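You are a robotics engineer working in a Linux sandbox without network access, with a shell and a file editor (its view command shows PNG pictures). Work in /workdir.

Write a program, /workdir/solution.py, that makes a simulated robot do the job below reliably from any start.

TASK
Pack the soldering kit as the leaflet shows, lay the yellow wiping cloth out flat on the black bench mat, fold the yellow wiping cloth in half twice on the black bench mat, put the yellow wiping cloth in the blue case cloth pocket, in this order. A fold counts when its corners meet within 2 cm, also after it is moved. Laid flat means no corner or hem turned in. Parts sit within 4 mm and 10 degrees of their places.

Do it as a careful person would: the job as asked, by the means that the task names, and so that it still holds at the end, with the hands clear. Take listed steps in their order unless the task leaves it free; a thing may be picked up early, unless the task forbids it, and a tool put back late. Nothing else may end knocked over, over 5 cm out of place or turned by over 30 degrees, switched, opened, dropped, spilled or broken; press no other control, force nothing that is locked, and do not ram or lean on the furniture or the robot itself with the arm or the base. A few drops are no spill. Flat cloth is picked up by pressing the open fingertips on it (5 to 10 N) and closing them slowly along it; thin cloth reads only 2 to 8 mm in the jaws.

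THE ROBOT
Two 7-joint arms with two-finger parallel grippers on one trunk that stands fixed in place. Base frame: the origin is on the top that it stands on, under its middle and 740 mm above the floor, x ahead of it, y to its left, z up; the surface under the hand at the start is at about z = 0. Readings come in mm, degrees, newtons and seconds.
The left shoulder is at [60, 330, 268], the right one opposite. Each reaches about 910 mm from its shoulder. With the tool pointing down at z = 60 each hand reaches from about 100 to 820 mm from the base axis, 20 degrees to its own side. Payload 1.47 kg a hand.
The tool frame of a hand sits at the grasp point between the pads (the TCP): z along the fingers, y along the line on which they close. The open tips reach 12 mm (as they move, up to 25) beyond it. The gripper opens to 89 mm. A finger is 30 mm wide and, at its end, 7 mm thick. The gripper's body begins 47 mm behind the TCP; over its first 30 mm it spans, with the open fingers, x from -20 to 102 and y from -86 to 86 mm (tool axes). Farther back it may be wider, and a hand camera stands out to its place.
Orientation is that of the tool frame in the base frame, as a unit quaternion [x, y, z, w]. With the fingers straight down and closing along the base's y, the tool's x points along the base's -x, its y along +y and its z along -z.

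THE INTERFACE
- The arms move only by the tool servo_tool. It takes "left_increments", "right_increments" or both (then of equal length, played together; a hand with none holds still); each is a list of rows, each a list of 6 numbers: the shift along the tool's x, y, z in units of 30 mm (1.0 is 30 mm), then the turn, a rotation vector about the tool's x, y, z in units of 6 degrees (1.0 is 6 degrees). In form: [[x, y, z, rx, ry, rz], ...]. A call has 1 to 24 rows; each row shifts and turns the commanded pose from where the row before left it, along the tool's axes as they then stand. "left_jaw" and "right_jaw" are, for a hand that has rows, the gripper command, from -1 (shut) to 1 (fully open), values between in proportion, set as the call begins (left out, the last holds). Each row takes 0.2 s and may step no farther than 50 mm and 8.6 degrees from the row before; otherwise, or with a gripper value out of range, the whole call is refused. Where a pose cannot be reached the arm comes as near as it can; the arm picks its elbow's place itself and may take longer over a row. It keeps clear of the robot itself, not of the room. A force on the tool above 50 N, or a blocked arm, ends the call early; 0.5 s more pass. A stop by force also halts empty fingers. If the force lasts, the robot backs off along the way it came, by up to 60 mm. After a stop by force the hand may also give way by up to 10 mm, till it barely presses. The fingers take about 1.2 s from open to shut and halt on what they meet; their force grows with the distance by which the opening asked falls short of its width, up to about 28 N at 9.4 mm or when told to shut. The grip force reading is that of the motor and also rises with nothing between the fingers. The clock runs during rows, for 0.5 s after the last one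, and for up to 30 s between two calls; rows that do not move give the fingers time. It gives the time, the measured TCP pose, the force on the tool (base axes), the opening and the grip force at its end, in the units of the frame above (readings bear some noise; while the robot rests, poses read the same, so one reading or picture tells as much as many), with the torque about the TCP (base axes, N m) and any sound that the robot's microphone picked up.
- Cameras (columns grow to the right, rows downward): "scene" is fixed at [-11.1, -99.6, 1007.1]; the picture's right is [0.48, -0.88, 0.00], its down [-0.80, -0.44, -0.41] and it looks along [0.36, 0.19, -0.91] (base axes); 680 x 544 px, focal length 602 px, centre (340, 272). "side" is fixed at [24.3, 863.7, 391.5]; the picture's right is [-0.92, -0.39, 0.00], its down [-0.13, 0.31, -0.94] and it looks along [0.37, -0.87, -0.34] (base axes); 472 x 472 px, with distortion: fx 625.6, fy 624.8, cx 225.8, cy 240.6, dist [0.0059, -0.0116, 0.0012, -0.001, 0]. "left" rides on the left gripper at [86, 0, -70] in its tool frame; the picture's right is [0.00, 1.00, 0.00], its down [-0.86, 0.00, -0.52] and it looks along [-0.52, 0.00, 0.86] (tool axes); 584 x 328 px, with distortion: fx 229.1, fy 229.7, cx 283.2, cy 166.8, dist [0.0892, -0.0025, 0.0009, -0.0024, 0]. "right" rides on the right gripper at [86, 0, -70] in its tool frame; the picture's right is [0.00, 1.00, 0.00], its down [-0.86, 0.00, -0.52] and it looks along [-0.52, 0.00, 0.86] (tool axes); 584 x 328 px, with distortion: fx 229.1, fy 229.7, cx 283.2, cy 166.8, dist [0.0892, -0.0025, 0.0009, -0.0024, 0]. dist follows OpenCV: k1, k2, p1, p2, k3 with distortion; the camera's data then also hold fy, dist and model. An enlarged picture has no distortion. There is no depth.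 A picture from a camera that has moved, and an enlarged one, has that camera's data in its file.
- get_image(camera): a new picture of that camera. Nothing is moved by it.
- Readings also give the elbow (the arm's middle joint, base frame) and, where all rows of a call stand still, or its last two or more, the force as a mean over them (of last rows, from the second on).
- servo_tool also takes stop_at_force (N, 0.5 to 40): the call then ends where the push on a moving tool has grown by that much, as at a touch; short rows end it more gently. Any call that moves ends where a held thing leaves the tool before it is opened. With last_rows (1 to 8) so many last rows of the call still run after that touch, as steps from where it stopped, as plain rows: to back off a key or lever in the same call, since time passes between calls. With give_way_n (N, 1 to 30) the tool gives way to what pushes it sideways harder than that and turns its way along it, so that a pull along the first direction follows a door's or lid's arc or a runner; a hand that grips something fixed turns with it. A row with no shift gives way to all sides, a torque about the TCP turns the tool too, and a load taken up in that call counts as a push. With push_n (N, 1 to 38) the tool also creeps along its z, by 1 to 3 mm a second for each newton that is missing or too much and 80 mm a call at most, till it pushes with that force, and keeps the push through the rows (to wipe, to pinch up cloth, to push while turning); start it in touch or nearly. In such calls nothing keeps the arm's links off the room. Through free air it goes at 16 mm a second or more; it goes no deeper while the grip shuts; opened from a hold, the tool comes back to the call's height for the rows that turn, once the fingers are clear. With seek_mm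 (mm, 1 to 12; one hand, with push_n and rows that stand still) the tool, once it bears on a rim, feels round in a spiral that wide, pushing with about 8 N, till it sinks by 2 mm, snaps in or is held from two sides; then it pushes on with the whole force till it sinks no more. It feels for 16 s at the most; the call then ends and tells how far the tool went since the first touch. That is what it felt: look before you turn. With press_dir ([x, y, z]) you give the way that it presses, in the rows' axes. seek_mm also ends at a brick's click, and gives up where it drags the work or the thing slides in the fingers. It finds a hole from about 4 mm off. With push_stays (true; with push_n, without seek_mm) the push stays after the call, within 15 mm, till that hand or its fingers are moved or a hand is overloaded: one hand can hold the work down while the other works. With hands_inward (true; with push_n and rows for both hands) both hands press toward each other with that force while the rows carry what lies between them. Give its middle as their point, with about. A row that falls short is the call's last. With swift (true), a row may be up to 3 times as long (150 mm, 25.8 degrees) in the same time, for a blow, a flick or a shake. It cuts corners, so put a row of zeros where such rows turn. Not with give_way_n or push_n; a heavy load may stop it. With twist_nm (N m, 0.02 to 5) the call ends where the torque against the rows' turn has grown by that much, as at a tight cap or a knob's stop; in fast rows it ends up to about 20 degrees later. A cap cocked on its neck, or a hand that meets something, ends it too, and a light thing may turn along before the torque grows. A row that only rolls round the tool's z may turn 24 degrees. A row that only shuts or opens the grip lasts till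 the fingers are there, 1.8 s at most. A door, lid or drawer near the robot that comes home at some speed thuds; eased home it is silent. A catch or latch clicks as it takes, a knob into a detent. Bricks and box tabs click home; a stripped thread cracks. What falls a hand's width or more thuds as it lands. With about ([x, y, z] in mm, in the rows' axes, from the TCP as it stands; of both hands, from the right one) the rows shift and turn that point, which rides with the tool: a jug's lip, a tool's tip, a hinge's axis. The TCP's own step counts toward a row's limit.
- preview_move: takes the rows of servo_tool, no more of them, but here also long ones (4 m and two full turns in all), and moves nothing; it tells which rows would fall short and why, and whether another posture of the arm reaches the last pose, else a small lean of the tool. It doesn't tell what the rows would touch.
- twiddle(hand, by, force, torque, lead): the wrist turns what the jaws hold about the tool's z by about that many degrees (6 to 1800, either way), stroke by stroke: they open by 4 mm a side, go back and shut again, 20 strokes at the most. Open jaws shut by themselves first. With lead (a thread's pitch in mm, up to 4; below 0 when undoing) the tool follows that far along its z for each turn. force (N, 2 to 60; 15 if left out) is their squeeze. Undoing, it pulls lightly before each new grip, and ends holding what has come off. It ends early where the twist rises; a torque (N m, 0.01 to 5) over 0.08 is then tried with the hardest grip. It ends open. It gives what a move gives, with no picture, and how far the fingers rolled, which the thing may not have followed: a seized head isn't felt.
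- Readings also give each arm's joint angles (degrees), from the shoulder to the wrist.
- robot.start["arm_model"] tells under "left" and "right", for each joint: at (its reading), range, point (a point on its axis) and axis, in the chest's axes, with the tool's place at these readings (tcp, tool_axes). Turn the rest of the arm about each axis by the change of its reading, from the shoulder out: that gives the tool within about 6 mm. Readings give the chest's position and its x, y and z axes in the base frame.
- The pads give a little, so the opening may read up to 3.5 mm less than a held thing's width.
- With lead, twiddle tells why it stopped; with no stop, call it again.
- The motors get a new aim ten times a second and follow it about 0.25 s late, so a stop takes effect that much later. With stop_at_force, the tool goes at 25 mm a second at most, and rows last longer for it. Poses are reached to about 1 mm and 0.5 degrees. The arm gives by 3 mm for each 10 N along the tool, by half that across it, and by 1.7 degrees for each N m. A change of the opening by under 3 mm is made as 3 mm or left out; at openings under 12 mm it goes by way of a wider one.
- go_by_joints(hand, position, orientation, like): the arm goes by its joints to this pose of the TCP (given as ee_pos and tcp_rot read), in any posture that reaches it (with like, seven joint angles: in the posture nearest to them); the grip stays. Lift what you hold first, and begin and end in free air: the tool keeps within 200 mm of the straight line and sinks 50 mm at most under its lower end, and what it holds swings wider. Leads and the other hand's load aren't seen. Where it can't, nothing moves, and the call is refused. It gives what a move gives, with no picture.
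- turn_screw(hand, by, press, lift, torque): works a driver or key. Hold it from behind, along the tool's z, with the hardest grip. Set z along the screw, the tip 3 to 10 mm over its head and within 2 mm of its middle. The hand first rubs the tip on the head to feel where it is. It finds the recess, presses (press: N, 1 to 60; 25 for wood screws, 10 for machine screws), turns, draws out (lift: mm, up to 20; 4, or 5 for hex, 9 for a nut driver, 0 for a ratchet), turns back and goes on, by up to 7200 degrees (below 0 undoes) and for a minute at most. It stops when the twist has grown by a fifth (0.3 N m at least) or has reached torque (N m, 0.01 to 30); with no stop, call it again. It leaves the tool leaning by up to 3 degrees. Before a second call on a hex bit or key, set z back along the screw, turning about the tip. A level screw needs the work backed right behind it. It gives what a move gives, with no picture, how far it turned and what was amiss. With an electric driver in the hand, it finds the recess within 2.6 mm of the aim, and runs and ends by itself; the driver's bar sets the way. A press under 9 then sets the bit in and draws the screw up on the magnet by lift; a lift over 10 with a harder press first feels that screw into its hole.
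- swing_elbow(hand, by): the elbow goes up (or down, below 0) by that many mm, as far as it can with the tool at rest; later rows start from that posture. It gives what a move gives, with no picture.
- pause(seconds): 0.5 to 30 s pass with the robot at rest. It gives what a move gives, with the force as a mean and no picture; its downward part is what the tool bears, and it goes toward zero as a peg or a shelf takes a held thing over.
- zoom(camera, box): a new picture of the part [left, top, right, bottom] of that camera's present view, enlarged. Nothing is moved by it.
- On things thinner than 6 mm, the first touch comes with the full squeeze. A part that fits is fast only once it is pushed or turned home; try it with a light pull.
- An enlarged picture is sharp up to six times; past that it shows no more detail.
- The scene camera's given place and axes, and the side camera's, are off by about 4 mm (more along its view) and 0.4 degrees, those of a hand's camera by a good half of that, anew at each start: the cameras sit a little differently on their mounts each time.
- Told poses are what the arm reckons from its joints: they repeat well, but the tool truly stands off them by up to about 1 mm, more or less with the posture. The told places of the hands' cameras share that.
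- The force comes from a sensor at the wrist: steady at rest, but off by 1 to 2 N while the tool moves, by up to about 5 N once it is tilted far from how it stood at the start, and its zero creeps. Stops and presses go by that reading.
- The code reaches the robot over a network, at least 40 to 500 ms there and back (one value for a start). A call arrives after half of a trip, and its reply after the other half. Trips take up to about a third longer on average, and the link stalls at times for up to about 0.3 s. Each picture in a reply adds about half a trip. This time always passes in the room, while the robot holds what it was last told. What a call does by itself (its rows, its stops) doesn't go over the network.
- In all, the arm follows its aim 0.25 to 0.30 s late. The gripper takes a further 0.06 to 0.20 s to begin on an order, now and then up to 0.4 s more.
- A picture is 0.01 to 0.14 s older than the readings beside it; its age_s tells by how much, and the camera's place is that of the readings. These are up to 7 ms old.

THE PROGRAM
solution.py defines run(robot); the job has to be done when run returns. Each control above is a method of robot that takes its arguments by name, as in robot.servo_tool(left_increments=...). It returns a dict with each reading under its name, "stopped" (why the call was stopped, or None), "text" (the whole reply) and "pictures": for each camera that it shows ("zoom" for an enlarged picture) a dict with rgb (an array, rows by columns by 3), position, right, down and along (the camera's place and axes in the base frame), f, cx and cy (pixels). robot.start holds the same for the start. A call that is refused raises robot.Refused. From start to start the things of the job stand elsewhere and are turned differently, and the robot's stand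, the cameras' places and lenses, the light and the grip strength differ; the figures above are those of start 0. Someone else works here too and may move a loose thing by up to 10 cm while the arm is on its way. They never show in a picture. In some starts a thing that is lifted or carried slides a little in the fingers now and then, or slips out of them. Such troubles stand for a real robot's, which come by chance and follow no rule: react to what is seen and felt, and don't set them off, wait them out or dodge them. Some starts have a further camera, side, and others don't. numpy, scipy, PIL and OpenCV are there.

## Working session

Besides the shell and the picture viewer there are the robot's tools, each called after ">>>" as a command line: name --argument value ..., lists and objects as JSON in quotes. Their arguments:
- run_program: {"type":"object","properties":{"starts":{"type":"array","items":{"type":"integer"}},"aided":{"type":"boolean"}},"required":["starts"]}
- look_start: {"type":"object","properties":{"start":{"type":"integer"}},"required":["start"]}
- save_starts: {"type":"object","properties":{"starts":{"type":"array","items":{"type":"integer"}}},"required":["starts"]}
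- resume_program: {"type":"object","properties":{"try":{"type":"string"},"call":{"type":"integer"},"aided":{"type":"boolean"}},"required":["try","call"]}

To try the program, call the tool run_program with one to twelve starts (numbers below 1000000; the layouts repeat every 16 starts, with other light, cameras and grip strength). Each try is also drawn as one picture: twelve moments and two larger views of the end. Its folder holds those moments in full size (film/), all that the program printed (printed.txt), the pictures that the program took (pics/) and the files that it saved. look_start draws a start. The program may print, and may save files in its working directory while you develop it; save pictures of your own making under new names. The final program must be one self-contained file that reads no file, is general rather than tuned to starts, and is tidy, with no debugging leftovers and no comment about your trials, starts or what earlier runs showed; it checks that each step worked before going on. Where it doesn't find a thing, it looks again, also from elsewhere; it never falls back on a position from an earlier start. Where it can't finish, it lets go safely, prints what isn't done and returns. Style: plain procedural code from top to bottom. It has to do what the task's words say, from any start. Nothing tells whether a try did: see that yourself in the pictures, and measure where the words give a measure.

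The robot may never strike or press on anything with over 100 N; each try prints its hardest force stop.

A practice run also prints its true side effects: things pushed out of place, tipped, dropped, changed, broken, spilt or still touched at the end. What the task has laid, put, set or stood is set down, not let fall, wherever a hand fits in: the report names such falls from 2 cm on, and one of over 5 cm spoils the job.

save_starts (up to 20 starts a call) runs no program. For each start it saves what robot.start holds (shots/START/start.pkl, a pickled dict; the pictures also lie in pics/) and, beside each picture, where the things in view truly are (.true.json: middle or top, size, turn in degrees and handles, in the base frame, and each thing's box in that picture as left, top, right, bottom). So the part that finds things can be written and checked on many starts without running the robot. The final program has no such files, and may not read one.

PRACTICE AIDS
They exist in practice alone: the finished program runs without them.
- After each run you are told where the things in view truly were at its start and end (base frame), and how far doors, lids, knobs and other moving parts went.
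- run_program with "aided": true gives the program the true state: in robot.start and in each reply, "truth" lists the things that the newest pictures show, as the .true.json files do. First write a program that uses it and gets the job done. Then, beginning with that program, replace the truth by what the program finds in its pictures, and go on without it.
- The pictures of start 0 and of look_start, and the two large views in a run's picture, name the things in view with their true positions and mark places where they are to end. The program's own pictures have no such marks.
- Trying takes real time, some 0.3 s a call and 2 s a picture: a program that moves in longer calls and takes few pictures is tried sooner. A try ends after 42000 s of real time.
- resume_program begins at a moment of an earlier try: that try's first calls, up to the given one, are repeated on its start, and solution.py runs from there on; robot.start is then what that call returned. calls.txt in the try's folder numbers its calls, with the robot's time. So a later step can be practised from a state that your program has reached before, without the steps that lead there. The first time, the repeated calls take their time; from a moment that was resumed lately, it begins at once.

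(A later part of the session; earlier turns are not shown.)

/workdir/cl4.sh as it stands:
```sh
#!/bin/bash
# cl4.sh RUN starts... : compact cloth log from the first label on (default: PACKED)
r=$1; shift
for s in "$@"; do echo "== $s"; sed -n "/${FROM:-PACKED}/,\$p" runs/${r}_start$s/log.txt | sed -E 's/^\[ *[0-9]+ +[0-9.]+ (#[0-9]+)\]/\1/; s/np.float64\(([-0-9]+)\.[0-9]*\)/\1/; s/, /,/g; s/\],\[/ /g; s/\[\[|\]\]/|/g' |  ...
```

>>> run_program --starts '[2,10,12,13,16,21,24,31,33,35,43,46]' --aided true

```text
start 2: the program ran to its end; ended at 369 s after 174 calls; force stops 0; side effects: none; picture: runs/037_start2/film.png
truly, at the start (base frame, mm): orange gas can middle [353.0, -46.0, 55.0], turned 63.0 degrees; heat gel bottle middle [300.0, 157.0, 40.0], turned 151.0 degrees; red fitting brush middle [269.0, 68.0, 13.0], turned -103.0 degrees; blue fitting brush middle [240.0, -13.0, 13.0], turned -92.0 degrees; small flux tin middle [386.0, 68.0, 18.0], turned -91.0 degrees; green solder reel middle [393.0, 159.0, 23.0], turned 167.0 degrees; red tape spool middle [424.0, -3.0, 14.0], turned -36.0 degrees; brown abrasive block middle [174.0, -62.0, 15.0], turned -7.0 degrees; small olive box middle [197.0, 145.0, 16.0], turned -27.0 degrees; yellow wiping cloth middle [309.0, -221.0, 6.0], its own corners [[175.0, -148.0, 3.0], [168.0, -327.0, 1.0], [441.0, -354.0, 1.0], [446.0, -119.0, 4.0]], 64% lying open; black bench mat top [322.0, 0.0, 2.0], turned 90.0 degrees; blue case cloth pocket top [431.0, 330.0, 4.0], turned 90.0 degrees; soldering kit leaflet middle [595.0, -10.0, 133.0], turned -90.0 degrees; yellow pipe tail middle [363.0, -386.0, 49.0], turned 90.0 degrees; blue pipe tail middle [311.0, -386.0, 49.0], turned 90.0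 degrees; red pipe tail middle [259.0, -386.0, 49.0], turned 90.0 degrees
truly, at the end (base frame, mm): orange gas can middle [316.0, 404.0, 57.0], turned 64.0 degrees; heat gel bottle middle [316.0, 343.0, 42.0], turned 150.0 degrees; red fitting brush middle [314.0, 293.0, 64.0], turned 179.0 degrees; blue fitting brush middle [306.0, -28.0, 13.0], turned -150.0 degrees; small flux tin middle [386.0, 68.0, 18.0], turned -91.0 degrees; green solder reel middle [393.0, 159.0, 23.0], turned 167.0 degrees; red tape spool middle [424.0, -3.0, 14.0], turned -36.0 degrees; brown abrasive block middle [174.0, -62.0, 15.0], turned -7.0 degrees; small olive box middle [197.0, 145.0, 16.0], turned -27.0 degrees; yellow wiping cloth middle [309.0, -221.0, 6.0], its own corners [[175.0, -148.0, 3.0], [168.0, -327.0, 1.0], [441.0, -354.0, 1.0], [446.0, -119.0, 4.0]], 64% lying open; black bench mat top [322.0, 0.0, 2.0], turned 90.0 degrees; blue case cloth pocket top [431.0, 330.0, 4.0], turned 90.0 degrees; manifold leaflet middle [509.0, -670.0, 133.0], turned -90.0 degrees; new cartridge middle [205.0, 665.0, 30.0], turned 90.0 degrees; push-fit stop end middle [194.0, -553.0, 15.0], turned 90.0 degrees; blue pipe tail middle [311.0, -386.0, 49.0], turned 90.0 degrees
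Not done: the blue brush is not packed

start 10: the program ran to its end; ended at 976 s after 586 calls; force stops 0; side effects: none; picture: runs/037_start10/film.png
truly, at the start (base frame, mm): orange gas can middle [400.0, 23.0, 55.0], turned 100.0 degrees; heat gel bottle middle [413.0, 119.0, 40.0], turned 48.0 degrees; red fitting brush middle [272.0, 64.0, 13.0], turned -105.0 degrees; blue fitting brush middle [273.0, -33.0, 13.0], turned -107.0 degrees; small flux tin middle [423.0, -58.0, 18.0], turned -27.0 degrees; green solder reel middle [290.0, 146.0, 23.0], turned 38.0 degrees; red tape spool middle [149.0, 45.0, 14.0], turned -128.0 degrees; brown abrasive block middle [146.0, -36.0, 15.0], turned 162.0 degrees; small olive box middle [182.0, 160.0, 16.0], turned 69.0 degrees; yellow wiping cloth middle [309.0, -221.0, 6.0], its own corners [[175.0, -148.0, 3.0], [168.0, -327.0, 1.0], [441.0, -354.0, 1.0], [446.0, -119.0, 4.0]], 64% lying open; black bench mat top [322.0, 0.0, 2.0], turned 90.0 degrees; blue case cloth pocket top [431.0, 330.0, 4.0], turned 90.0 degrees; blue soldering case middle [345.0, 330.0, 19.0], turned -90.0 degrees; soldering kit leaflet middle [595.0, -10.0, 133.0], turned -90.0 degrees; yellow pipe tail middle [363.0, -386.0, 49.0], turned 90.0 degrees; blue pipe tail middle [311.0, -386.0, 49.0], turned 90.0 degrees
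truly, at the end (base frame, mm): orange gas can middle [314.0, 405.0, 57.0], turned 100.0 degrees; heat gel bottle middle [315.0, 344.0, 42.0], turned 49.0 degrees; red fitting brush middle [315.0, 292.0, 64.0], turned -134.0 degrees; blue fitting brush middle [316.0, 248.0, 64.0], turned -65.0 degrees; small flux tin middle [252.0, 399.0, 20.0], turned -29.0 degrees; green solder reel middle [252.0, 326.0, 25.0], turned 38.0 degrees; red tape spool middle [252.0, 258.0, 16.0], turned -135.0 degrees; brown abrasive block middle [195.0, 379.0, 17.0], turned 89.0 degrees; small olive box middle [195.0, 274.0, 18.0], turned 89.0 degrees; yellow wiping cloth middle [354.0, 101.0, 8.0], its own corners [[290.0, 170.0, 4.0], [291.0, 199.0, 2.0], [294.0, 185.0, 8.0], [298.0, 168.0, 3.0]], 28% lying open; black bench mat top [322.0, 0.0, 2.0], turned 90.0 degrees; blue case cloth pocket top [431.0, 330.0, 4.0], turned 90.0 degrees; manifold leaflet middle [509.0, -670.0, 133.0], turned -90.0 degrees; new cartridge middle [205.0, 665.0, 30.0], turned 90.0 degrees; blue pipe tail middle [311.0, -386.0, 49.0], turned 90.0 degrees; yellow pipe tail middle [363.0, -386.0, 49.0], turned 90.0 degrees
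Not done: the cloth is not folded

start 12: the program ran to its end; ended at 741 s after 450 calls; force stops 0; side effects: none; picture: runs/037_start12/film.png
truly, at the start (base frame, mm): orange gas can middle [455.0, -57.0, 55.0], turned 147.0 degrees; heat gel bottle middle [426.0, 22.0, 40.0], turned 18.0 degrees; red fitting brush middle [281.0, 63.0, 13.0], turned -71.0 degrees; blue fitting brush middle [280.0, 0.0, 13.0], turned -90.0 degrees; small flux tin middle [353.0, -80.0, 18.0], turned 10.0 degrees; green solder reel middle [382.0, 130.0, 23.0], turned -97.0 degrees; red tape spool middle [153.0, -70.0, 14.0], turned 13.0 degrees; brown abrasive block middle [244.0, -71.0, 15.0], turned 41.0 degrees; small olive box middle [214.0, 135.0, 16.0], turned -163.0 degrees; yellow wiping cloth middle [309.0, -221.0, 6.0], its own corners [[175.0, -148.0, 3.0], [168.0, -327.0, 1.0], [441.0, -354.0, 1.0], [446.0, -119.0, 4.0]], 64% lying open; black bench mat top [322.0, 0.0, 2.0], turned 90.0 degrees; blue case cloth pocket top [431.0, 330.0, 4.0], turned 90.0 degrees; yellow pipe tail middle [363.0, -386.0, 49.0], turned 90.0 degrees; blue pipe tail middle [311.0, -386.0, 49.0], turned 90.0 degrees; soldering kit leaflet middle [595.0, -10.0, 133.0], turned -90.0 degrees; red pipe tail middle [259.0, -386.0, 49.0], turned 90.0 degrees
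truly, at the end (base frame, mm): orange gas can middle [315.0, 405.0, 57.0], turned 148.0 degrees; heat gel bottle middle [315.0, 343.0, 42.0], turned 18.0 degrees; red fitting brush middle [315.0, 291.0, 64.0], turned 178.0 degrees; blue fitting brush middle [315.0, 247.0, 64.0], turned 178.0 degrees; small flux tin middle [252.0, 400.0, 20.0], turned 12.0 degrees; green solder reel middle [252.0, 326.0, 25.0], turned -98.0 degrees; red tape spool middle [253.0, 257.0, 16.0], turned 15.0 degrees; brown abrasive block middle [197.0, 378.0, 17.0], turned -90.0 degrees; small olive box middle [196.0, 275.0, 18.0], turned -90.0 degrees; yellow wiping cloth middle [422.0, 348.0, 11.0], its own corners [[491.0, 257.0, 5.0], [469.0, 242.0, 13.0], [396.0, 432.0, 17.0], [474.0, 256.0, 6.0]], 27% lying open; black bench mat top [322.0, 0.0, 2.0], turned 90.0 degrees; blue case cloth pocket top [431.0, 330.0, 4.0], turned 90.0 degrees; manifold leaflet middle [509.0, -670.0, 133.0], turned -90.0 degrees; blue pipe tail middle [311.0, -386.0, 49.0], turned 90.0 degrees; push-fit stop end middle [194.0, -553.0, 15.0], turned 90.0 degrees; yellow pipe tail middle [363.0, -386.0, 49.0], turned 90.0 degrees

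start 13: the program ran to its end; ended at 321 s after 136 calls; force stops 0; side effects: none; picture: runs/037_start13/film.png
truly, at the start (base frame, mm): orange gas can middle [250.0, 136.0, 55.0], turned -14.0 degrees; heat gel bottle middle [410.0, 126.0, 40.0], turned 23.0 degrees; red fitting brush middle [288.0, 69.0, 13.0], turned -90.0 degrees; blue fitting brush middle [286.0, -3.0, 13.0], turned -90.0 degrees; small flux tin middle [402.0, 56.0, 18.0], turned -2.0 degrees; green solder reel middle [356.0, -70.0, 23.0], turned 85.0 degrees; red tape spool middle [154.0, 45.0, 14.0], turned 54.0 degrees; brown abrasive block middle [247.0, -91.0, 15.0], turned -33.0 degrees; small olive box middle [165.0, 146.0, 16.0], turned -16.0 degrees; yellow wiping cloth middle [339.0, -221.0, 10.0], its own corners [[207.0, -139.0, 3.0], [196.0, -319.0, 1.0], [468.0, -352.0, 1.0], [479.0, -119.0, 3.0]], 64% lying open; black bench mat top [323.0, 0.0, 2.0], turned 90.0 degrees; blue case cloth pocket top [431.0, 330.0, 4.0], turned 90.0 degrees; blue soldering case middle [345.0, 330.0, 19.0], turned -90.0 degrees; soldering kit leaflet middle [595.0, -10.0, 133.0], turned -90.0 degrees; yellow pipe tail middle [363.0, -386.0, 49.0], turned 90.0 degrees; blue pipe tail middle [311.0, -386.0, 49.0], turned 90.0 degrees
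truly, at the end (base frame, mm): orange gas can middle [315.0, 405.0, 57.0], turned -14.0 degrees; heat gel bottle middle [314.0, 343.0, 42.0], turned 23.0 degrees; red fitting brush middle [288.0, 69.0, 13.0], turned -90.0 degrees; blue fitting brush middle [286.0, -3.0, 13.0], turned -90.0 degrees; small flux tin middle [402.0, 56.0, 18.0], turned -2.0 degrees; green solder reel middle [356.0, -70.0, 23.0], turned 85.0 degrees; red tape spool middle [154.0, 45.0, 14.0], turned 54.0 degrees; brown abrasive block middle [247.0, -91.0, 15.0], turned -33.0 degrees; small olive box middle [165.0, 146.0, 16.0], turned -16.0 degrees; yellow wiping cloth middle [339.0, -221.0, 10.0], its own corners [[207.0, -139.0, 3.0], [196.0, -319.0, 1.0], [468.0, -352.0, 1.0], [479.0, -119.0, 3.0]], 64% lying open; black bench mat top [323.0, 0.0, 2.0], turned 90.0 degrees; blue case cloth pocket top [432.0, 330.0, 4.0], turned 90.0 degrees; manifold leaflet middle [509.0, -670.0, 133.0], turned -90.0 degrees; new cartridge middle [205.0, 665.0, 30.0], turned 90.0 degrees; push-fit stop end middle [194.0, -553.0, 15.0], turned 90.0 degrees; pressure reducer leaflet middle [469.0, 805.0, 133.0], turned -90.0 degrees
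Not done: the red brush is not packed

start 16: the program ran to its end; ended at 752 s after 384 calls; force stops 0; side effects: none; picture: runs/037_start16/film.png
truly, at the start (base frame, mm): orange gas can middle [416.0, -84.0, 55.0], turned -84.0 degrees; heat gel bottle middle [418.0, 152.0, 40.0], turned -45.0 degrees; red fitting brush middle [262.0, 80.0, 13.0], turned -93.0 degrees; blue fitting brush middle [235.0, 25.0, 13.0], turned -85.0 degrees; small flux tin middle [388.0, 42.0, 18.0], turned 101.0 degrees; green solder reel middle [335.0, 143.0, 23.0], turned 116.0 degrees; red tape spool middle [408.0, -26.0, 14.0], turned -177.0 degrees; brown abrasive block middle [288.0, -53.0, 15.0], turned -81.0 degrees; small olive box middle [221.0, 145.0, 16.0], turned 37.0 degrees; yellow wiping cloth middle [309.0, -221.0, 6.0], its own corners [[175.0, -148.0, 3.0], [168.0, -327.0, 1.0], [441.0, -354.0, 1.0], [446.0, -119.0, 4.0]], 64% lying open; black bench mat top [322.0, 0.0, 2.0], turned 90.0 degrees; blue case cloth pocket top [431.0, 330.0, 4.0], turned 90.0 degrees; yellow pipe tail middle [363.0, -386.0, 49.0], turned 90.0 degrees; blue pipe tail middle [311.0, -386.0, 49.0], turned 90.0 degrees; soldering kit leaflet middle [595.0, -10.0, 133.0], turned -90.0 degrees; red pipe tail middle [259.0, -386.0, 49.0], turned 90.0 degrees
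truly, at the end (base frame, mm): orange gas can middle [305.0, 423.0, 57.0], turned -81.0 degrees; heat gel bottle middle [310.0, 361.0, 42.0], turned -41.0 degrees; red fitting brush middle [313.0, 310.0, 64.0], turned -175.0 degrees; blue fitting brush middle [315.0, 266.0, 64.0], turned -174.0 degrees; small flux tin middle [245.0, 413.0, 20.0], turned 106.0 degrees; green solder reel middle [248.0, 340.0, 25.0], turned 121.0 degrees; red tape spool middle [252.0, 273.0, 16.0], turned -171.0 degrees; brown abrasive block middle [188.0, 390.0, 17.0], turned -86.0 degrees; small olive box middle [195.0, 287.0, 18.0], turned 94.0 degrees; yellow wiping cloth middle [353.0, 104.0, 8.0], its own corners [[290.0, 172.0, 4.0], [287.0, 202.0, 1.0], [288.0, 185.0, 6.0], [297.0, 170.0, 3.0]], 29% lying open; black bench mat top [322.0, 0.0, 2.0], turned 90.0 degrees; blue case cloth pocket top [427.0, 356.0, 4.0], turned 93.0 degrees; manifold leaflet middle [509.0, -670.0, 133.0], turned -90.0 degrees; blue pipe tail middle [311.0, -386.0, 49.0], turned 90.0 degrees; yellow pipe tail middle [363.0, -386.0, 49.0], turned 90.0 degrees; push-fit stop end middle [182.0, -606.0, 15.0], turned 90.0 degrees
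Not done: the cloth is not folded

start 21: the program ran to its end; ended at 542 s after 341 calls; force stops 0; side effects: none; picture: runs/037_start21/film.png
truly, at the start (base frame, mm): orange gas can middle [144.0, -132.0, 54.0], turned -35.0 degrees; heat gel bottle middle [379.0, -120.0, 40.0], turned -20.0 degrees; red fitting brush middle [277.0, -82.0, 13.0], turned -87.0 degrees; blue fitting brush middle [264.0, -140.0, 13.0], turned -89.0 degrees; small flux tin middle [361.0, -231.0, 18.0], turned -56.0 degrees; green solder reel middle [396.0, -12.0, 23.0], turned 59.0 degrees; red tape spool middle [308.0, -8.0, 14.0], turned 142.0 degrees; brown abrasive block middle [266.0, -235.0, 15.0], turned 95.0 degrees; small olive box middle [193.0, 25.0, 16.0], turned -14.0 degrees; yellow wiping cloth middle [296.0, -385.0, 9.0], its own corners [[164.0, -305.0, 3.0], [154.0, -486.0, 1.0], [426.0, -516.0, 1.0], [434.0, -282.0, 3.0]], 64% lying open; black bench mat top [323.0, -150.0, 2.0], turned 90.0 degrees; blue case cloth pocket top [431.0, 180.0, 4.0], turned 90.0 degrees; yellow pipe tail middle [363.0, -536.0, 49.0], turned 90.0 degrees; blue pipe tail middle [311.0, -536.0, 49.0], turned 90.0 degrees; soldering kit leaflet middle [595.0, -160.0, 133.0], turned -90.0 degrees; red pipe tail middle [259.0, -536.0, 49.0], turned 90.0 degrees
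truly, at the end (base frame, mm): orange gas can middle [310.0, 272.0, 57.0], turned -34.0 degrees; heat gel bottle middle [313.0, 212.0, 42.0], turned -18.0 degrees; red fitting brush middle [314.0, 162.0, 64.0], turned -179.0 degrees; blue fitting brush middle [314.0, 117.0, 64.0], turned 179.0 degrees; small flux tin middle [249.0, 267.0, 20.0], turned -56.0 degrees; green solder reel middle [252.0, 193.0, 25.0], turned 61.0 degrees; red tape spool middle [254.0, 124.0, 16.0], turned 142.0 degrees; brown abrasive block middle [192.0, 243.0, 17.0], turned 92.0 degrees; small olive box middle [195.0, 141.0, 18.0], turned -88.0 degrees; yellow wiping cloth middle [354.0, -44.0, 8.0], its own corners [[287.0, 22.0, 4.0], [296.0, 59.0, 6.0], [297.0, 45.0, 7.0], [292.0, 18.0, 3.0]], 27% lying open; black bench mat top [323.0, -150.0, 2.0], turned 90.0 degrees; blue case cloth pocket top [429.0, 203.0, 4.0], turned 92.0 degrees; pressure reducer leaflet middle [469.0, 655.0, 133.0], turned -90.0 degrees; blue pipe tail middle [311.0, -536.0, 49.0], turned 90.0 degrees; yellow pipe tail middle [363.0, -536.0, 49.0], turned 90.0 degrees; red pipe tail middle [259.0, -536.0, 49.0], turned 90.0 degrees
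Not done: the cloth is not folded

start 24: the program ran to its end; ended at 659 s after 500 calls; force stops 0; side effects: none; picture: runs/037_start24/film.png
truly, at the start (base frame, mm): orange gas can middle [393.0, 208.0, 55.0], turned 156.0 degrees; heat gel bottle middle [258.0, 232.0, 40.0], turned -124.0 degrees; red fitting brush middle [275.0, 175.0, 13.0], turned -90.0 degrees; blue fitting brush middle [279.0, 135.0, 13.0], turned -90.0 degrees; small flux tin middle [440.0, 26.0, 18.0], turned -74.0 degrees; green solder reel middle [411.0, 129.0, 23.0], turned -109.0 degrees; red tape spool middle [297.0, 6.0, 14.0], turned -52.0 degrees; brown abrasive block middle [185.0, 56.0, 15.0], turned 13.0 degrees; small olive box middle [153.0, 169.0, 16.0], turned -138.0 degrees; yellow wiping cloth middle [261.0, -132.0, 9.0], its own corners [[128.0, -57.0, 1.0], [123.0, -240.0, 1.0], [396.0, -259.0, 1.0], [395.0, -24.0, 3.0]], 63% lying open; black bench mat top [323.0, 100.0, 2.0], turned 90.0 degrees; blue case cloth pocket top [431.0, 430.0, 4.0], turned 90.0 degrees; soldering kit leaflet middle [595.0, 90.0, 133.0], turned -90.0 degrees; blue soldering case middle [345.0, 430.0, 19.0], turned -90.0 degrees; yellow pipe tail middle [363.0, -286.0, 49.0], turned 90.0 degrees; blue pipe tail middle [311.0, -286.0, 49.0], turned 90.0 degrees
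truly, at the end (base frame, mm): orange gas can middle [315.0, 505.0, 57.0], turned 157.0 degrees; heat gel bottle middle [314.0, 444.0, 42.0], turned -124.0 degrees; red fitting brush middle [315.0, 391.0, 64.0], turned 177.0 degrees; blue fitting brush middle [316.0, 347.0, 64.0], turned -159.0 degrees; small flux tin middle [253.0, 500.0, 20.0], turned -121.0 degrees; green solder reel middle [254.0, 426.0, 25.0], turned -109.0 degrees; red tape spool middle [252.0, 356.0, 16.0], turned -51.0 degrees; brown abrasive block middle [195.0, 478.0, 17.0], turned 90.0 degrees; small olive box middle [196.0, 375.0, 18.0], turned 90.0 degrees; yellow wiping cloth middle [265.0, -122.0, 6.0], its own corners [[134.0, -63.0, 1.0], [123.0, -239.0, 1.0], [397.0, -260.0, 1.0], [393.0, 25.0, 4.0]], 71% lying open; black bench mat top [323.0, 100.0, 2.0], turned 90.0 degrees; blue case cloth pocket top [432.0, 430.0, 4.0], turned 90.0 degrees; manifold leaflet middle [509.0, -570.0, 133.0], turned -90.0 degrees; yellow valve handle middle [188.0, -610.0, 10.0], turned -99.0 degrees; blue soldering case middle [345.0, 430.0, 19.0], turned -90.0 degrees; new cartridge middle [205.0, 765.0, 30.0], turned 90.0 degrees
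Not done: the cloth could not be spread

start 31: the program ran to its end; ended at 368 s after 161 calls; force stops 0; side effects: none; picture: runs/037_start31/film.png
truly, at the start (base frame, mm): orange gas can middle [439.0, -145.0, 55.0], turned 21.0 degrees; heat gel bottle middle [458.0, 14.0, 40.0], turned 153.0 degrees; red fitting brush middle [272.0, -26.0, 13.0], turned -97.0 degrees; blue fitting brush middle [237.0, -79.0, 13.0], turned -85.0 degrees; small flux tin middle [353.0, -159.0, 18.0], turned -89.0 degrees; green solder reel middle [388.0, -37.0, 23.0], turned -59.0 degrees; red tape spool middle [203.0, 37.0, 14.0], turned -10.0 degrees; brown abrasive block middle [301.0, 50.0, 15.0], turned -175.0 degrees; small olive box middle [260.0, -192.0, 16.0], turned -12.0 degrees; yellow wiping cloth middle [309.0, -321.0, 6.0], its own corners [[175.0, -248.0, 3.0], [168.0, -427.0, 1.0], [441.0, -454.0, 1.0], [446.0, -219.0, 4.0]], 64% lying open; black bench mat top [323.0, -100.0, 2.0], turned 90.0 degrees; blue case cloth pocket top [431.0, 230.0, 4.0], turned 90.0 degrees; yellow pipe tail middle [363.0, -486.0, 49.0], turned 90.0 degrees; blue pipe tail middle [311.0, -486.0, 49.0], turned 90.0 degrees; red pipe tail middle [259.0, -486.0, 49.0], turned 90.0 degrees; white pipe liner middle [363.0, -534.0, 17.0], turned 90.0 degrees
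truly, at the end (base frame, mm): orange gas can middle [439.0, -145.0, 55.0], turned 21.0 degrees; heat gel bottle middle [440.0, 43.0, 40.0], turned 151.0 degrees; red fitting brush middle [272.0, -26.0, 13.0], turned -97.0 degrees; blue fitting brush middle [237.0, -79.0, 13.0], turned -85.0 degrees; small flux tin middle [353.0, -159.0, 18.0], turned -89.0 degrees; green solder reel middle [388.0, -37.0, 23.0], turned -59.0 degrees; red tape spool middle [203.0, 37.0, 14.0], turned -10.0 degrees; brown abrasive block middle [301.0, 50.0, 15.0], turned -175.0 degrees; small olive box middle [260.0, -192.0, 16.0], turned -12.0 degrees; yellow wiping cloth middle [309.0, -321.0, 6.0], its own corners [[175.0, -248.0, 3.0], [168.0, -427.0, 1.0], [441.0, -454.0, 1.0], [446.0, -219.0, 4.0]], 64% lying open; black bench mat top [323.0, -100.0, 2.0], turned 90.0 degrees; blue case cloth pocket top [431.0, 230.0, 4.0], turned 90.0 degrees; pressure reducer leaflet middle [468.0, 705.0, 133.0], turned -90.0 degrees; blue pipe tail middle [311.0, -486.0, 49.0], turned 90.0 degrees; yellow pipe tail middle [363.0, -486.0, 49.0], turned 90.0 degrees; red pipe tail middle [259.0, -486.0, 49.0], turned 90.0 degrees
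Not done: the gel bottle is not packed

start 33: the program ran to its end; ended at 641 s after 366 calls; force stops 0; side effects: none; picture: runs/037_start33/film.png
truly, at the start (base frame, mm): orange gas can middle [440.0, -15.0, 55.0], turned 139.0 degrees; heat gel bottle middle [247.0, -41.0, 40.0], turned -171.0 degrees; red fitting brush middle [275.0, 75.0, 13.0], turned -90.0 degrees; blue fitting brush middle [287.0, 25.0, 13.0], turned -93.0 degrees; small flux tin middle [424.0, 114.0, 18.0], turned -41.0 degrees; green solder reel middle [228.0, 134.0, 23.0], turned 167.0 degrees; red tape spool middle [327.0, 138.0, 14.0], turned 10.0 degrees; brown abrasive block middle [147.0, 41.0, 15.0], turned 78.0 degrees; small olive box middle [148.0, 140.0, 16.0], turned -98.0 degrees; yellow wiping cloth middle [303.0, -232.0, 9.0], its own corners [[169.0, -156.0, 3.0], [162.0, -336.0, 1.0], [434.0, -363.0, 1.0], [440.0, -128.0, 3.0]], 64% lying open; black bench mat top [323.0, 0.0, 2.0], turned 90.0 degrees; blue case cloth pocket top [431.0, 330.0, 4.0], turned 90.0 degrees; soldering kit leaflet middle [595.0, -10.0, 133.0], turned -90.0 degrees; blue soldering case middle [345.0, 330.0, 19.0], turned -90.0 degrees; yellow pipe tail middle [363.0, -386.0, 49.0], turned 90.0 degrees; blue pipe tail middle [311.0, -386.0, 49.0], turned 90.0 degrees
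truly, at the end (base frame, mm): orange gas can middle [315.0, 404.0, 57.0], turned 137.0 degrees; heat gel bottle middle [315.0, 344.0, 42.0], turned -171.0 degrees; red fitting brush middle [314.0, 292.0, 64.0], turned -175.0 degrees; blue fitting brush middle [314.0, 248.0, 64.0], turned -172.0 degrees; small flux tin middle [253.0, 401.0, 20.0], turned -41.0 degrees; green solder reel middle [252.0, 326.0, 25.0], turned 167.0 degrees; red tape spool middle [253.0, 257.0, 16.0], turned 26.0 degrees; brown abrasive block middle [195.0, 378.0, 17.0], turned 91.0 degrees; small olive box middle [196.0, 276.0, 18.0], turned -91.0 degrees; yellow wiping cloth middle [431.0, 348.0, 9.0], its own corners [[502.0, 276.0, 5.0], [493.0, 257.0, 5.0], [504.0, 273.0, 5.0], [487.0, 275.0, 5.0]], 28% lying open; black bench mat top [323.0, 0.0, 2.0], turned 90.0 degrees; blue case cloth pocket top [431.0, 330.0, 4.0], turned 90.0 degrees; manifold leaflet middle [509.0, -670.0, 133.0], turned -90.0 degrees; new cartridge middle [205.0, 665.0, 30.0], turned 90.0 degrees; pressure reducer leaflet middle [469.0, 805.0, 133.0], turned -90.0 degrees; blue pipe tail middle [311.0, -386.0, 49.0], turned 90.0 degrees

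start 35: the program ran to its end; ended at 732 s after 501 calls; force stops 0; side effects: none; picture: runs/037_start35/film.png
truly, at the start (base frame, mm): orange gas can middle [390.0, 126.0, 55.0], turned 40.0 degrees; heat gel bottle middle [376.0, 191.0, 40.0], turned 178.0 degrees; red fitting brush middle [274.0, 161.0, 13.0], turned -105.0 degrees; blue fitting brush middle [270.0, 102.0, 13.0], turned -94.0 degrees; small flux tin middle [361.0, 23.0, 18.0], turned -59.0 degrees; green solder reel middle [417.0, 265.0, 23.0], turned 90.0 degrees; red tape spool middle [172.0, 187.0, 14.0], turned -177.0 degrees; brown abrasive block middle [213.0, 31.0, 15.0], turned -50.0 degrees; small olive box middle [217.0, 251.0, 16.0], turned -154.0 degrees; yellow wiping cloth middle [257.0, -123.0, 10.0], its own corners [[124.0, -45.0, 1.0], [117.0, -227.0, 1.0], [390.0, -250.0, 1.0], [392.0, -16.0, 3.0]], 64% lying open; black bench mat top [322.0, 100.0, 2.0], turned 90.0 degrees; blue case cloth pocket top [431.0, 430.0, 4.0], turned 90.0 degrees; soldering kit leaflet middle [595.0, 90.0, 133.0], turned -90.0 degrees; blue soldering case middle [345.0, 430.0, 19.0], turned -90.0 degrees; yellow pipe tail middle [363.0, -286.0, 49.0], turned 90.0 degrees; blue pipe tail middle [311.0, -286.0, 49.0], turned 90.0 degrees
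truly, at the end (base frame, mm): orange gas can middle [315.0, 504.0, 57.0], turned 41.0 degrees; heat gel bottle middle [314.0, 443.0, 42.0], turned 177.0 degrees; red fitting brush middle [314.0, 392.0, 64.0], turned -180.0 degrees; blue fitting brush middle [314.0, 347.0, 64.0], turned -180.0 degrees; small flux tin middle [252.0, 499.0, 20.0], turned -58.0 degrees; green solder reel middle [252.0, 425.0, 25.0], turned 90.0 degrees; red tape spool middle [251.0, 357.0, 16.0], turned -86.0 degrees; brown abrasive block middle [197.0, 478.0, 17.0], turned -90.0 degrees; small olive box middle [196.0, 375.0, 18.0], turned -90.0 degrees; yellow wiping cloth middle [342.0, 108.0, 4.0], its own corners [[215.0, 290.0, 4.0], [191.0, -45.0, 3.0], [458.0, -65.0, 3.0], [456.0, 262.0, 3.0]], 95% lying open; black bench mat top [322.0, 100.0, 2.0], turned 90.0 degrees; blue case cloth pocket top [431.0, 430.0, 4.0], turned 90.0 degrees; manifold leaflet middle [509.0, -570.0, 133.0], turned -90.0 degrees; yellow valve handle middle [188.0, -610.0, 10.0], turned -99.0 degrees; push-fit stop end middle [182.0, -506.0, 15.0], turned 90.0 degrees; blue soldering case middle [345.0, 430.0, 19.0], turned -90.0 degrees
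Not done: the cloth does not lie flat

start 43: the program ran to its end; ended at 583 s after 372 calls; force stops 0; side effects: none; picture: runs/037_start43/film.png
truly, at the start (base frame, mm): orange gas can middle [417.0, -236.0, 55.0], turned -126.0 degrees; heat gel bottle middle [177.0, -150.0, 40.0], turned 168.0 degrees; red fitting brush middle [275.0, -120.0, 13.0], turned -89.0 degrees; blue fitting brush middle [278.0, -178.0, 13.0], turned -83.0 degrees; small flux tin middle [385.0, -163.0, 18.0], turned 90.0 degrees; green solder reel middle [430.0, -90.0, 23.0], turned 159.0 degrees; red tape spool middle [346.0, -257.0, 14.0], turned 71.0 degrees; brown abrasive block middle [208.0, -238.0, 15.0], turned 170.0 degrees; small olive box middle [268.0, -49.0, 16.0], turned -135.0 degrees; yellow wiping cloth middle [309.0, -421.0, 6.0], its own corners [[175.0, -348.0, 3.0], [167.0, -527.0, 1.0], [441.0, -554.0, 1.0], [446.0, -320.0, 4.0]], 64% lying open; black bench mat top [322.0, -200.0, 2.0], turned 90.0 degrees; blue case cloth pocket top [431.0, 130.0, 4.0], turned 90.0 degrees; yellow pipe tail middle [363.0, -586.0, 49.0], turned 90.0 degrees; blue pipe tail middle [311.0, -586.0, 49.0], turned 90.0 degrees; red pipe tail middle [259.0, -586.0, 49.0], turned 90.0 degrees; soldering kit leaflet middle [595.0, -210.0, 133.0], turned -90.0 degrees
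truly, at the end (base frame, mm): orange gas can middle [314.0, 204.0, 57.0], turned -126.0 degrees; heat gel bottle middle [314.0, 143.0, 42.0], turned 168.0 degrees; red fitting brush middle [314.0, 92.0, 64.0], turned -175.0 degrees; blue fitting brush middle [314.0, 48.0, 64.0], turned -178.0 degrees; small flux tin middle [253.0, 200.0, 20.0], turned 89.0 degrees; green solder reel middle [253.0, 126.0, 25.0], turned 160.0 degrees; red tape spool middle [253.0, 57.0, 16.0], turned 56.0 degrees; brown abrasive block middle [195.0, 178.0, 17.0], turned 90.0 degrees; small olive box middle [197.0, 74.0, 18.0], turned -90.0 degrees; yellow wiping cloth middle [435.0, 150.0, 9.0], its own corners [[507.0, 88.0, 5.0], [497.0, 47.0, 5.0], [502.0, 66.0, 7.0], [484.0, 84.0, 5.0]], 28% lying open; black bench mat top [322.0, -200.0, 2.0], turned 90.0 degrees; blue case cloth pocket top [431.0, 130.0, 4.0], turned 90.0 degrees; pressure reducer leaflet middle [469.0, 605.0, 133.0], turned -90.0 degrees; blue pipe tail middle [311.0, -586.0, 49.0], turned 90.0 degrees; yellow pipe tail middle [363.0, -586.0, 49.0], turned 90.0 degrees; red pipe tail middle [259.0, -586.0, 49.0], turned 90.0 degrees

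start 46: the program ran to its end; ended at 742 s after 409 calls; force stops 1, the hardest at 50 N; side effects: none; picture: runs/037_start46/film.png
truly, at the start (base frame, mm): orange gas can middle [407.0, 72.0, 55.0], turned -15.0 degrees; heat gel bottle middle [372.0, 142.0, 40.0], turned 36.0 degrees; red fitting brush middle [303.0, 54.0, 13.0], turned -81.0 degrees; blue fitting brush middle [368.0, -4.0, 13.0], turned -90.0 degrees; small flux tin middle [161.0, 74.0, 18.0], turned 126.0 degrees; green solder reel middle [298.0, 134.0, 23.0], turned 163.0 degrees; red tape spool middle [263.0, -79.0, 14.0], turned -82.0 degrees; brown abrasive block middle [201.0, -99.0, 15.0], turned -98.0 degrees; small olive box middle [215.0, 148.0, 16.0], turned -6.0 degrees; yellow wiping cloth middle [335.0, -220.0, 10.0], its own corners [[215.0, -136.0, 16.0], [192.0, -320.0, 1.0], [464.0, -350.0, 1.0], [475.0, -121.0, 3.0]], 64% lying open; black bench mat top [322.0, 0.0, 2.0], turned 90.0 degrees; blue case cloth pocket top [431.0, 330.0, 4.0], turned 90.0 degrees; soldering kit leaflet middle [595.0, -10.0, 133.0], turned -90.0 degrees; blue soldering case middle [345.0, 330.0, 19.0], turned -90.0 degrees; yellow pipe tail middle [363.0, -386.0, 49.0], turned 90.0 degrees; blue pipe tail middle [311.0, -386.0, 49.0], turned 90.0 degrees
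truly, at the end (base frame, mm): orange gas can middle [315.0, 404.0, 57.0], turned -18.0 degrees; heat gel bottle middle [315.0, 343.0, 42.0], turned 37.0 degrees; red fitting brush middle [315.0, 293.0, 64.0], turned 158.0 degrees; blue fitting brush middle [315.0, 248.0, 64.0], turned 121.0 degrees; small flux tin middle [253.0, 399.0, 20.0], turned 127.0 degrees; green solder reel middle [253.0, 326.0, 25.0], turned 162.0 degrees; red tape spool middle [252.0, 258.0, 16.0], turned -100.0 degrees; brown abrasive block middle [196.0, 378.0, 17.0], turned -89.0 degrees; small olive box middle [196.0, 275.0, 18.0], turned -90.0 degrees; yellow wiping cloth middle [429.0, 349.0, 9.0], its own corners [[492.0, 281.0, 6.0], [483.0, 246.0, 5.0], [517.0, 287.0, 5.0], [470.0, 264.0, 6.0]], 30% lying open; black bench mat top [322.0, 0.0, 2.0], turned 90.0 degrees; blue case cloth pocket top [431.0, 330.0, 4.0], turned 90.0 degrees; manifold leaflet middle [509.0, -670.0, 133.0], turned -90.0 degrees; new cartridge middle [205.0, 665.0, 30.0], turned 90.0 degrees; push-fit stop end middle [194.0, -553.0, 15.0], turned 90.0 degrees; blue pipe tail middle [311.0, -386.0, 49.0], turned 90.0 degrees
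```

```bash
cd /workdir; ./cl4.sh 037 2 10 12 13 16 21 24 31 33 35 43 46 | grep -v -e '^#[0-9]*   drag .* None' -e ' 0\.6[0-9]* T' -e ' 0\.[78][0-9]* T' -e FOLDED | sed -E 's/cloth \|[^|]*\|/cloth/'
```

```text
== 2
== 10
#522   pinched 0 [(2.4,27.8),(2.4,28.2)]
#533 cloth 0.982 T |-141,169,4 -142,-154,3 127,-169,3 124,166,5| 0.99
#547 cloth 0.990 T |-144,162,6 -142,-173,3 128,-170,3 121,165,3| 1.0
#556   pinched 2 [(2.4,27.9),(2.4,22.2)]
#567 cloth 0.514 T |-29,172,8 -32,-162,11 -29,-171,9 -26,167,5| 0.52
#576   pinched 1 [(3.2,27.8)]
#577   behind 0.12 T |-33,168,9 -15,-162,33 -9,-163,28 -26,166,6| 0.48
#579   held [ 38.  144.4] T |-34,169,8 -18,111,34 -5,106,36 -26,167,5| 0.24
#581   open T |-34,169,4 -33,198,2 -30,184,8 -26,167,3| 0.28
#586 cloth 0.272 T |-34,169,4 -33,198,2 -30,184,8 -26,167,3| 0.28
#586 NOT DONE the cloth is not folded
== 12
#368   pinched 0 [(2.5,24.2),(2.5,23.8)]
#379 cloth 0.979 T |-139,170,3 -143,-152,3 127,-170,3 128,165,3| 0.99
#393 cloth 0.985 T |-141,166,5 -143,-171,3 127,-170,3 122,164,3| 1.0
#402   pinched 2 [(2.5,19.0),(2.5,22.1)]
#413 cloth 0.506 T |-32,176,6 -32,-161,11 -30,-167,10 -27,170,4| 0.52
#420   pinched 0 [(10.0,21.4)]
#421   behind 0.0 T |-32,176,6 -18,-155,28 -19,-163,16 -27,170,4| 0.49
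#423   held [ 34.1 145.3] T |-32,176,7 -20,117,35 59,-10,31 -27,170,5| 0.27
#425   open T |-32,176,5 -26,189,13 59,-11,29 -27,170,3| 0.28
#430 cloth 0.267 T |-32,176,4 -26,190,8 59,-12,29 -27,170,3| 0.28
#437   pinched 0 [(8.0,19.9)]
#440   turned T |136,106,31 115,102,19 59,150,173 116,125,25| 0.09
#450 cloth 0.249 T |170,257,5 148,242,13 75,432,17 153,256,6| 0.27
#450 DONE
== 13
== 16
#320   pinched 0 [(2.3,27.6),(2.3,27.6)]
#331 cloth 0.965 T |-135,174,4 -141,-148,3 127,-168,3 131,167,3| 0.97
#345 cloth 0.977 T |-135,174,3 -141,-163,3 127,-168,3 130,166,3| 0.98
#354   pinched 2 [(2.3,22.2),(2.3,20.7)]
#365 cloth 0.510 T |-30,178,6 -31,-160,12 -27,-166,10 -26,171,4| 0.52
#372   pinched 0 [(3.2,27.7)]
#373   behind 0.31 T |-32,174,6 -15,-155,39 -7,-157,27 -26,171,4| 0.48
#375   held [ 37.5 146.6] T |-33,173,6 -21,114,33 16,99,28 -26,171,4| 0.23
#377   open T |-33,173,4 -36,203,1 7,108,39 -26,171,3| 0.28
#379   wiped T |-33,173,4 -36,203,1 -35,186,6 -26,171,3| 0.29
#384 cloth 0.271 T |-33,173,4 -36,203,1 -35,186,6 -26,171,3| 0.29
#384 NOT DONE the cloth is not folded
== 21
#277   pinched 1 [(2.3,27.6),(2.7,5.5)]
#288 cloth 0.976 T |-139,173,4 -143,-150,3 128,-167,3 127,169,3| 0.99
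#298   OFF None [ 282.9 -310.8  259.7  179.9    0.1   -0.1] [ 300.  -311.2  260.   179.9    0.     0. ]
#302 cloth 0.985 T |-143,164,6 -143,-171,3 128,-168,3 125,167,3| 1.0
#311   pinched 2 [(2.3,21.8),(2.3,23.2)]
#322 cloth 0.505 T |-33,176,6 -34,-161,8 -26,-169,8 -30,168,4| 0.51
#329   pinched 0 [(3.1,27.7)]
#330   behind 0.19 T |-35,171,9 -12,-156,22 -7,-156,16 -30,168,6| 0.47
#332   held [ 33.4 144.6] T |-35,172,7 -8,115,25 -13,122,14 -30,168,5| 0.23
#334   open T |-35,172,4 -26,209,6 -25,195,7 -30,168,3| 0.27
#336   wiped T |-35,172,4 -26,209,6 -25,195,7 -30,168,3| 0.27
#341 cloth 0.268 T |-35,172,4 -26,209,6 -25,195,7 -30,168,3| 0.27
#341 NOT DONE the cloth is not folded
== 24
#500 NOT DONE the cloth could not be spread
== 31
== 33
#281   pinched 0 [(2.4,28.0),(2.4,27.2)]
#292 cloth 0.966 T |-133,174,3 -142,-147,3 127,-170,3 132,164,5| 0.96
#307 cloth 0.975 T |-132,174,3 -143,-158,3 127,-170,3 131,164,5| 0.97
#316   pinched 2 [(2.4,28.1),(2.4,27.8)]
#327 cloth 0.508 T |-31,176,5 -35,-159,11 -30,-168,10 -26,168,4| 0.51
#336   pinched 1 [(5.2,5.7)]
#337   behind 0.0 T |-34,169,9 -8,-148,26 5,-148,26 -26,168,6| 0.46
#339   held [ 35.2 128.3] T |-34,170,8 -14,97,27 -4,94,26 -26,168,6| 0.24
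#341   open T |-34,170,7 -33,120,28 -17,104,21 -26,168,5| 0.25
#346 cloth 0.224 T |-34,170,7 -33,120,28 -17,104,20 -26,168,5| 0.25
#353   pinched 0 [(4.1,8.0)]
#356   turned T |151,144,48 139,141,30 148,142,49 136,149,45| 0.07
#366 cloth 0.265 T |179,276,5 170,257,5 181,273,5 164,275,5| 0.28
#366 DONE
== 35
#420   pinched 1 [(2.4,28.1),(2.8,10.8)]
#431 cloth 0.964 T |-137,173,3 -142,-150,3 128,-169,3 129,166,3| 0.97
#445 cloth 0.971 T |-137,173,3 -142,-159,3 128,-169,3 129,166,3| 0.98
#454   pinched 2 [(3.5,27.7),(2.4,7.5)]
#465 cloth 0.943 T |-111,186,3 -129,-149,3 138,-162,3 137,165,3| 0.95
#472   pinched 0 [(3.5,28.0),(2.8,28.1)]
#483 cloth 0.938 T |-109,187,4 -128,-147,3 136,-163,3 136,165,3| 0.95
#490   pinched 0 [(3.5,27.8),(2.4,27.0)]
#501 cloth 0.936 T |-105,190,4 -129,-145,3 138,-165,3 136,162,3| 0.95
#501 NOT DONE the cloth does not lie flat
== 43
#291   pinched 0 [(2.5,28.6),(2.5,28.2)]
#302 cloth 0.967 T |-139,170,4 -142,-151,3 127,-169,3 126,166,3| 0.98
#311   OFF None [ 200.8 -363.3  173.8  180.1    0.2    0.3] [ 202.5 -364.9  260.   180.1    0.1    0.3]
#315 cloth 0.977 T |-144,160,7 -142,-175,3 128,-171,3 121,164,3| 1.0
#322   pinched 0 [(2.8,28.0),(2.5,28.1)]
#333 cloth 0.493 T |-35,174,6 -34,-162,10 -32,-161,8 -15,177,5| 0.51
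#342   pinched 1 [(5.5,16.7)]
#343   behind 0.22 T |-38,158,6 -3,-149,33 7,-137,31 -16,168,6| 0.44
#345   held [ 33.8 128. ] T |-38,158,5 -15,90,38 -3,98,34 -16,168,6| 0.23
#347   open T |-38,158,3 -29,101,22 -8,92,15 -16,168,5| 0.23
#352 cloth 0.208 T |-38,158,3 -31,96,20 -10,90,8 -16,168,5| 0.23
#359   pinched 0 [(3.5,27.6)]
#362   turned T |155,144,53 146,146,21 158,139,45 132,146,47| 0.08
#372 cloth 0.272 T |183,288,5 173,247,5 178,266,7 160,284,5| 0.28
#372 DONE
== 46
#325   pinched 0 [(2.3,27.9),(2.3,28.0)]
#336 cloth 0.959 T |-134,175,5 -144,-152,3 127,-168,3 128,166,3| 0.97
#350 cloth 0.976 T |-141,165,6 -145,-169,3 127,-169,3 125,165,3| 0.99
#359   pinched 2 [(2.3,20.6),(2.3,21.9)]
#370 cloth 0.501 T |-33,175,9 -36,-160,11 -33,-167,10 -29,170,6| 0.52
#379   pinched 1 [(3.2,28.2)]
#380   behind 0.18 T |-44,152,10 -10,-169,18 -10,-162,18 -28,170,9| 0.45
#382   held [ 32.4 126.2] T |-47,153,9 -22,90,21 -9,82,16 -28,170,8| 0.22
#384   open T |-47,154,4 -35,173,36 -14,85,16 -29,171,3| 0.24
#389 cloth 0.231 T |-47,154,4 -36,174,35 -17,85,16 -29,171,3| 0.25
#396   pinched 0 [(3.5,28.2)]
#399   turned T |140,131,51 129,133,16 161,137,63 125,140,31| 0.09
#409 cloth 0.283 T |169,282,6 160,247,5 194,288,5 147,265,6| 0.3
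#409 DONE
```

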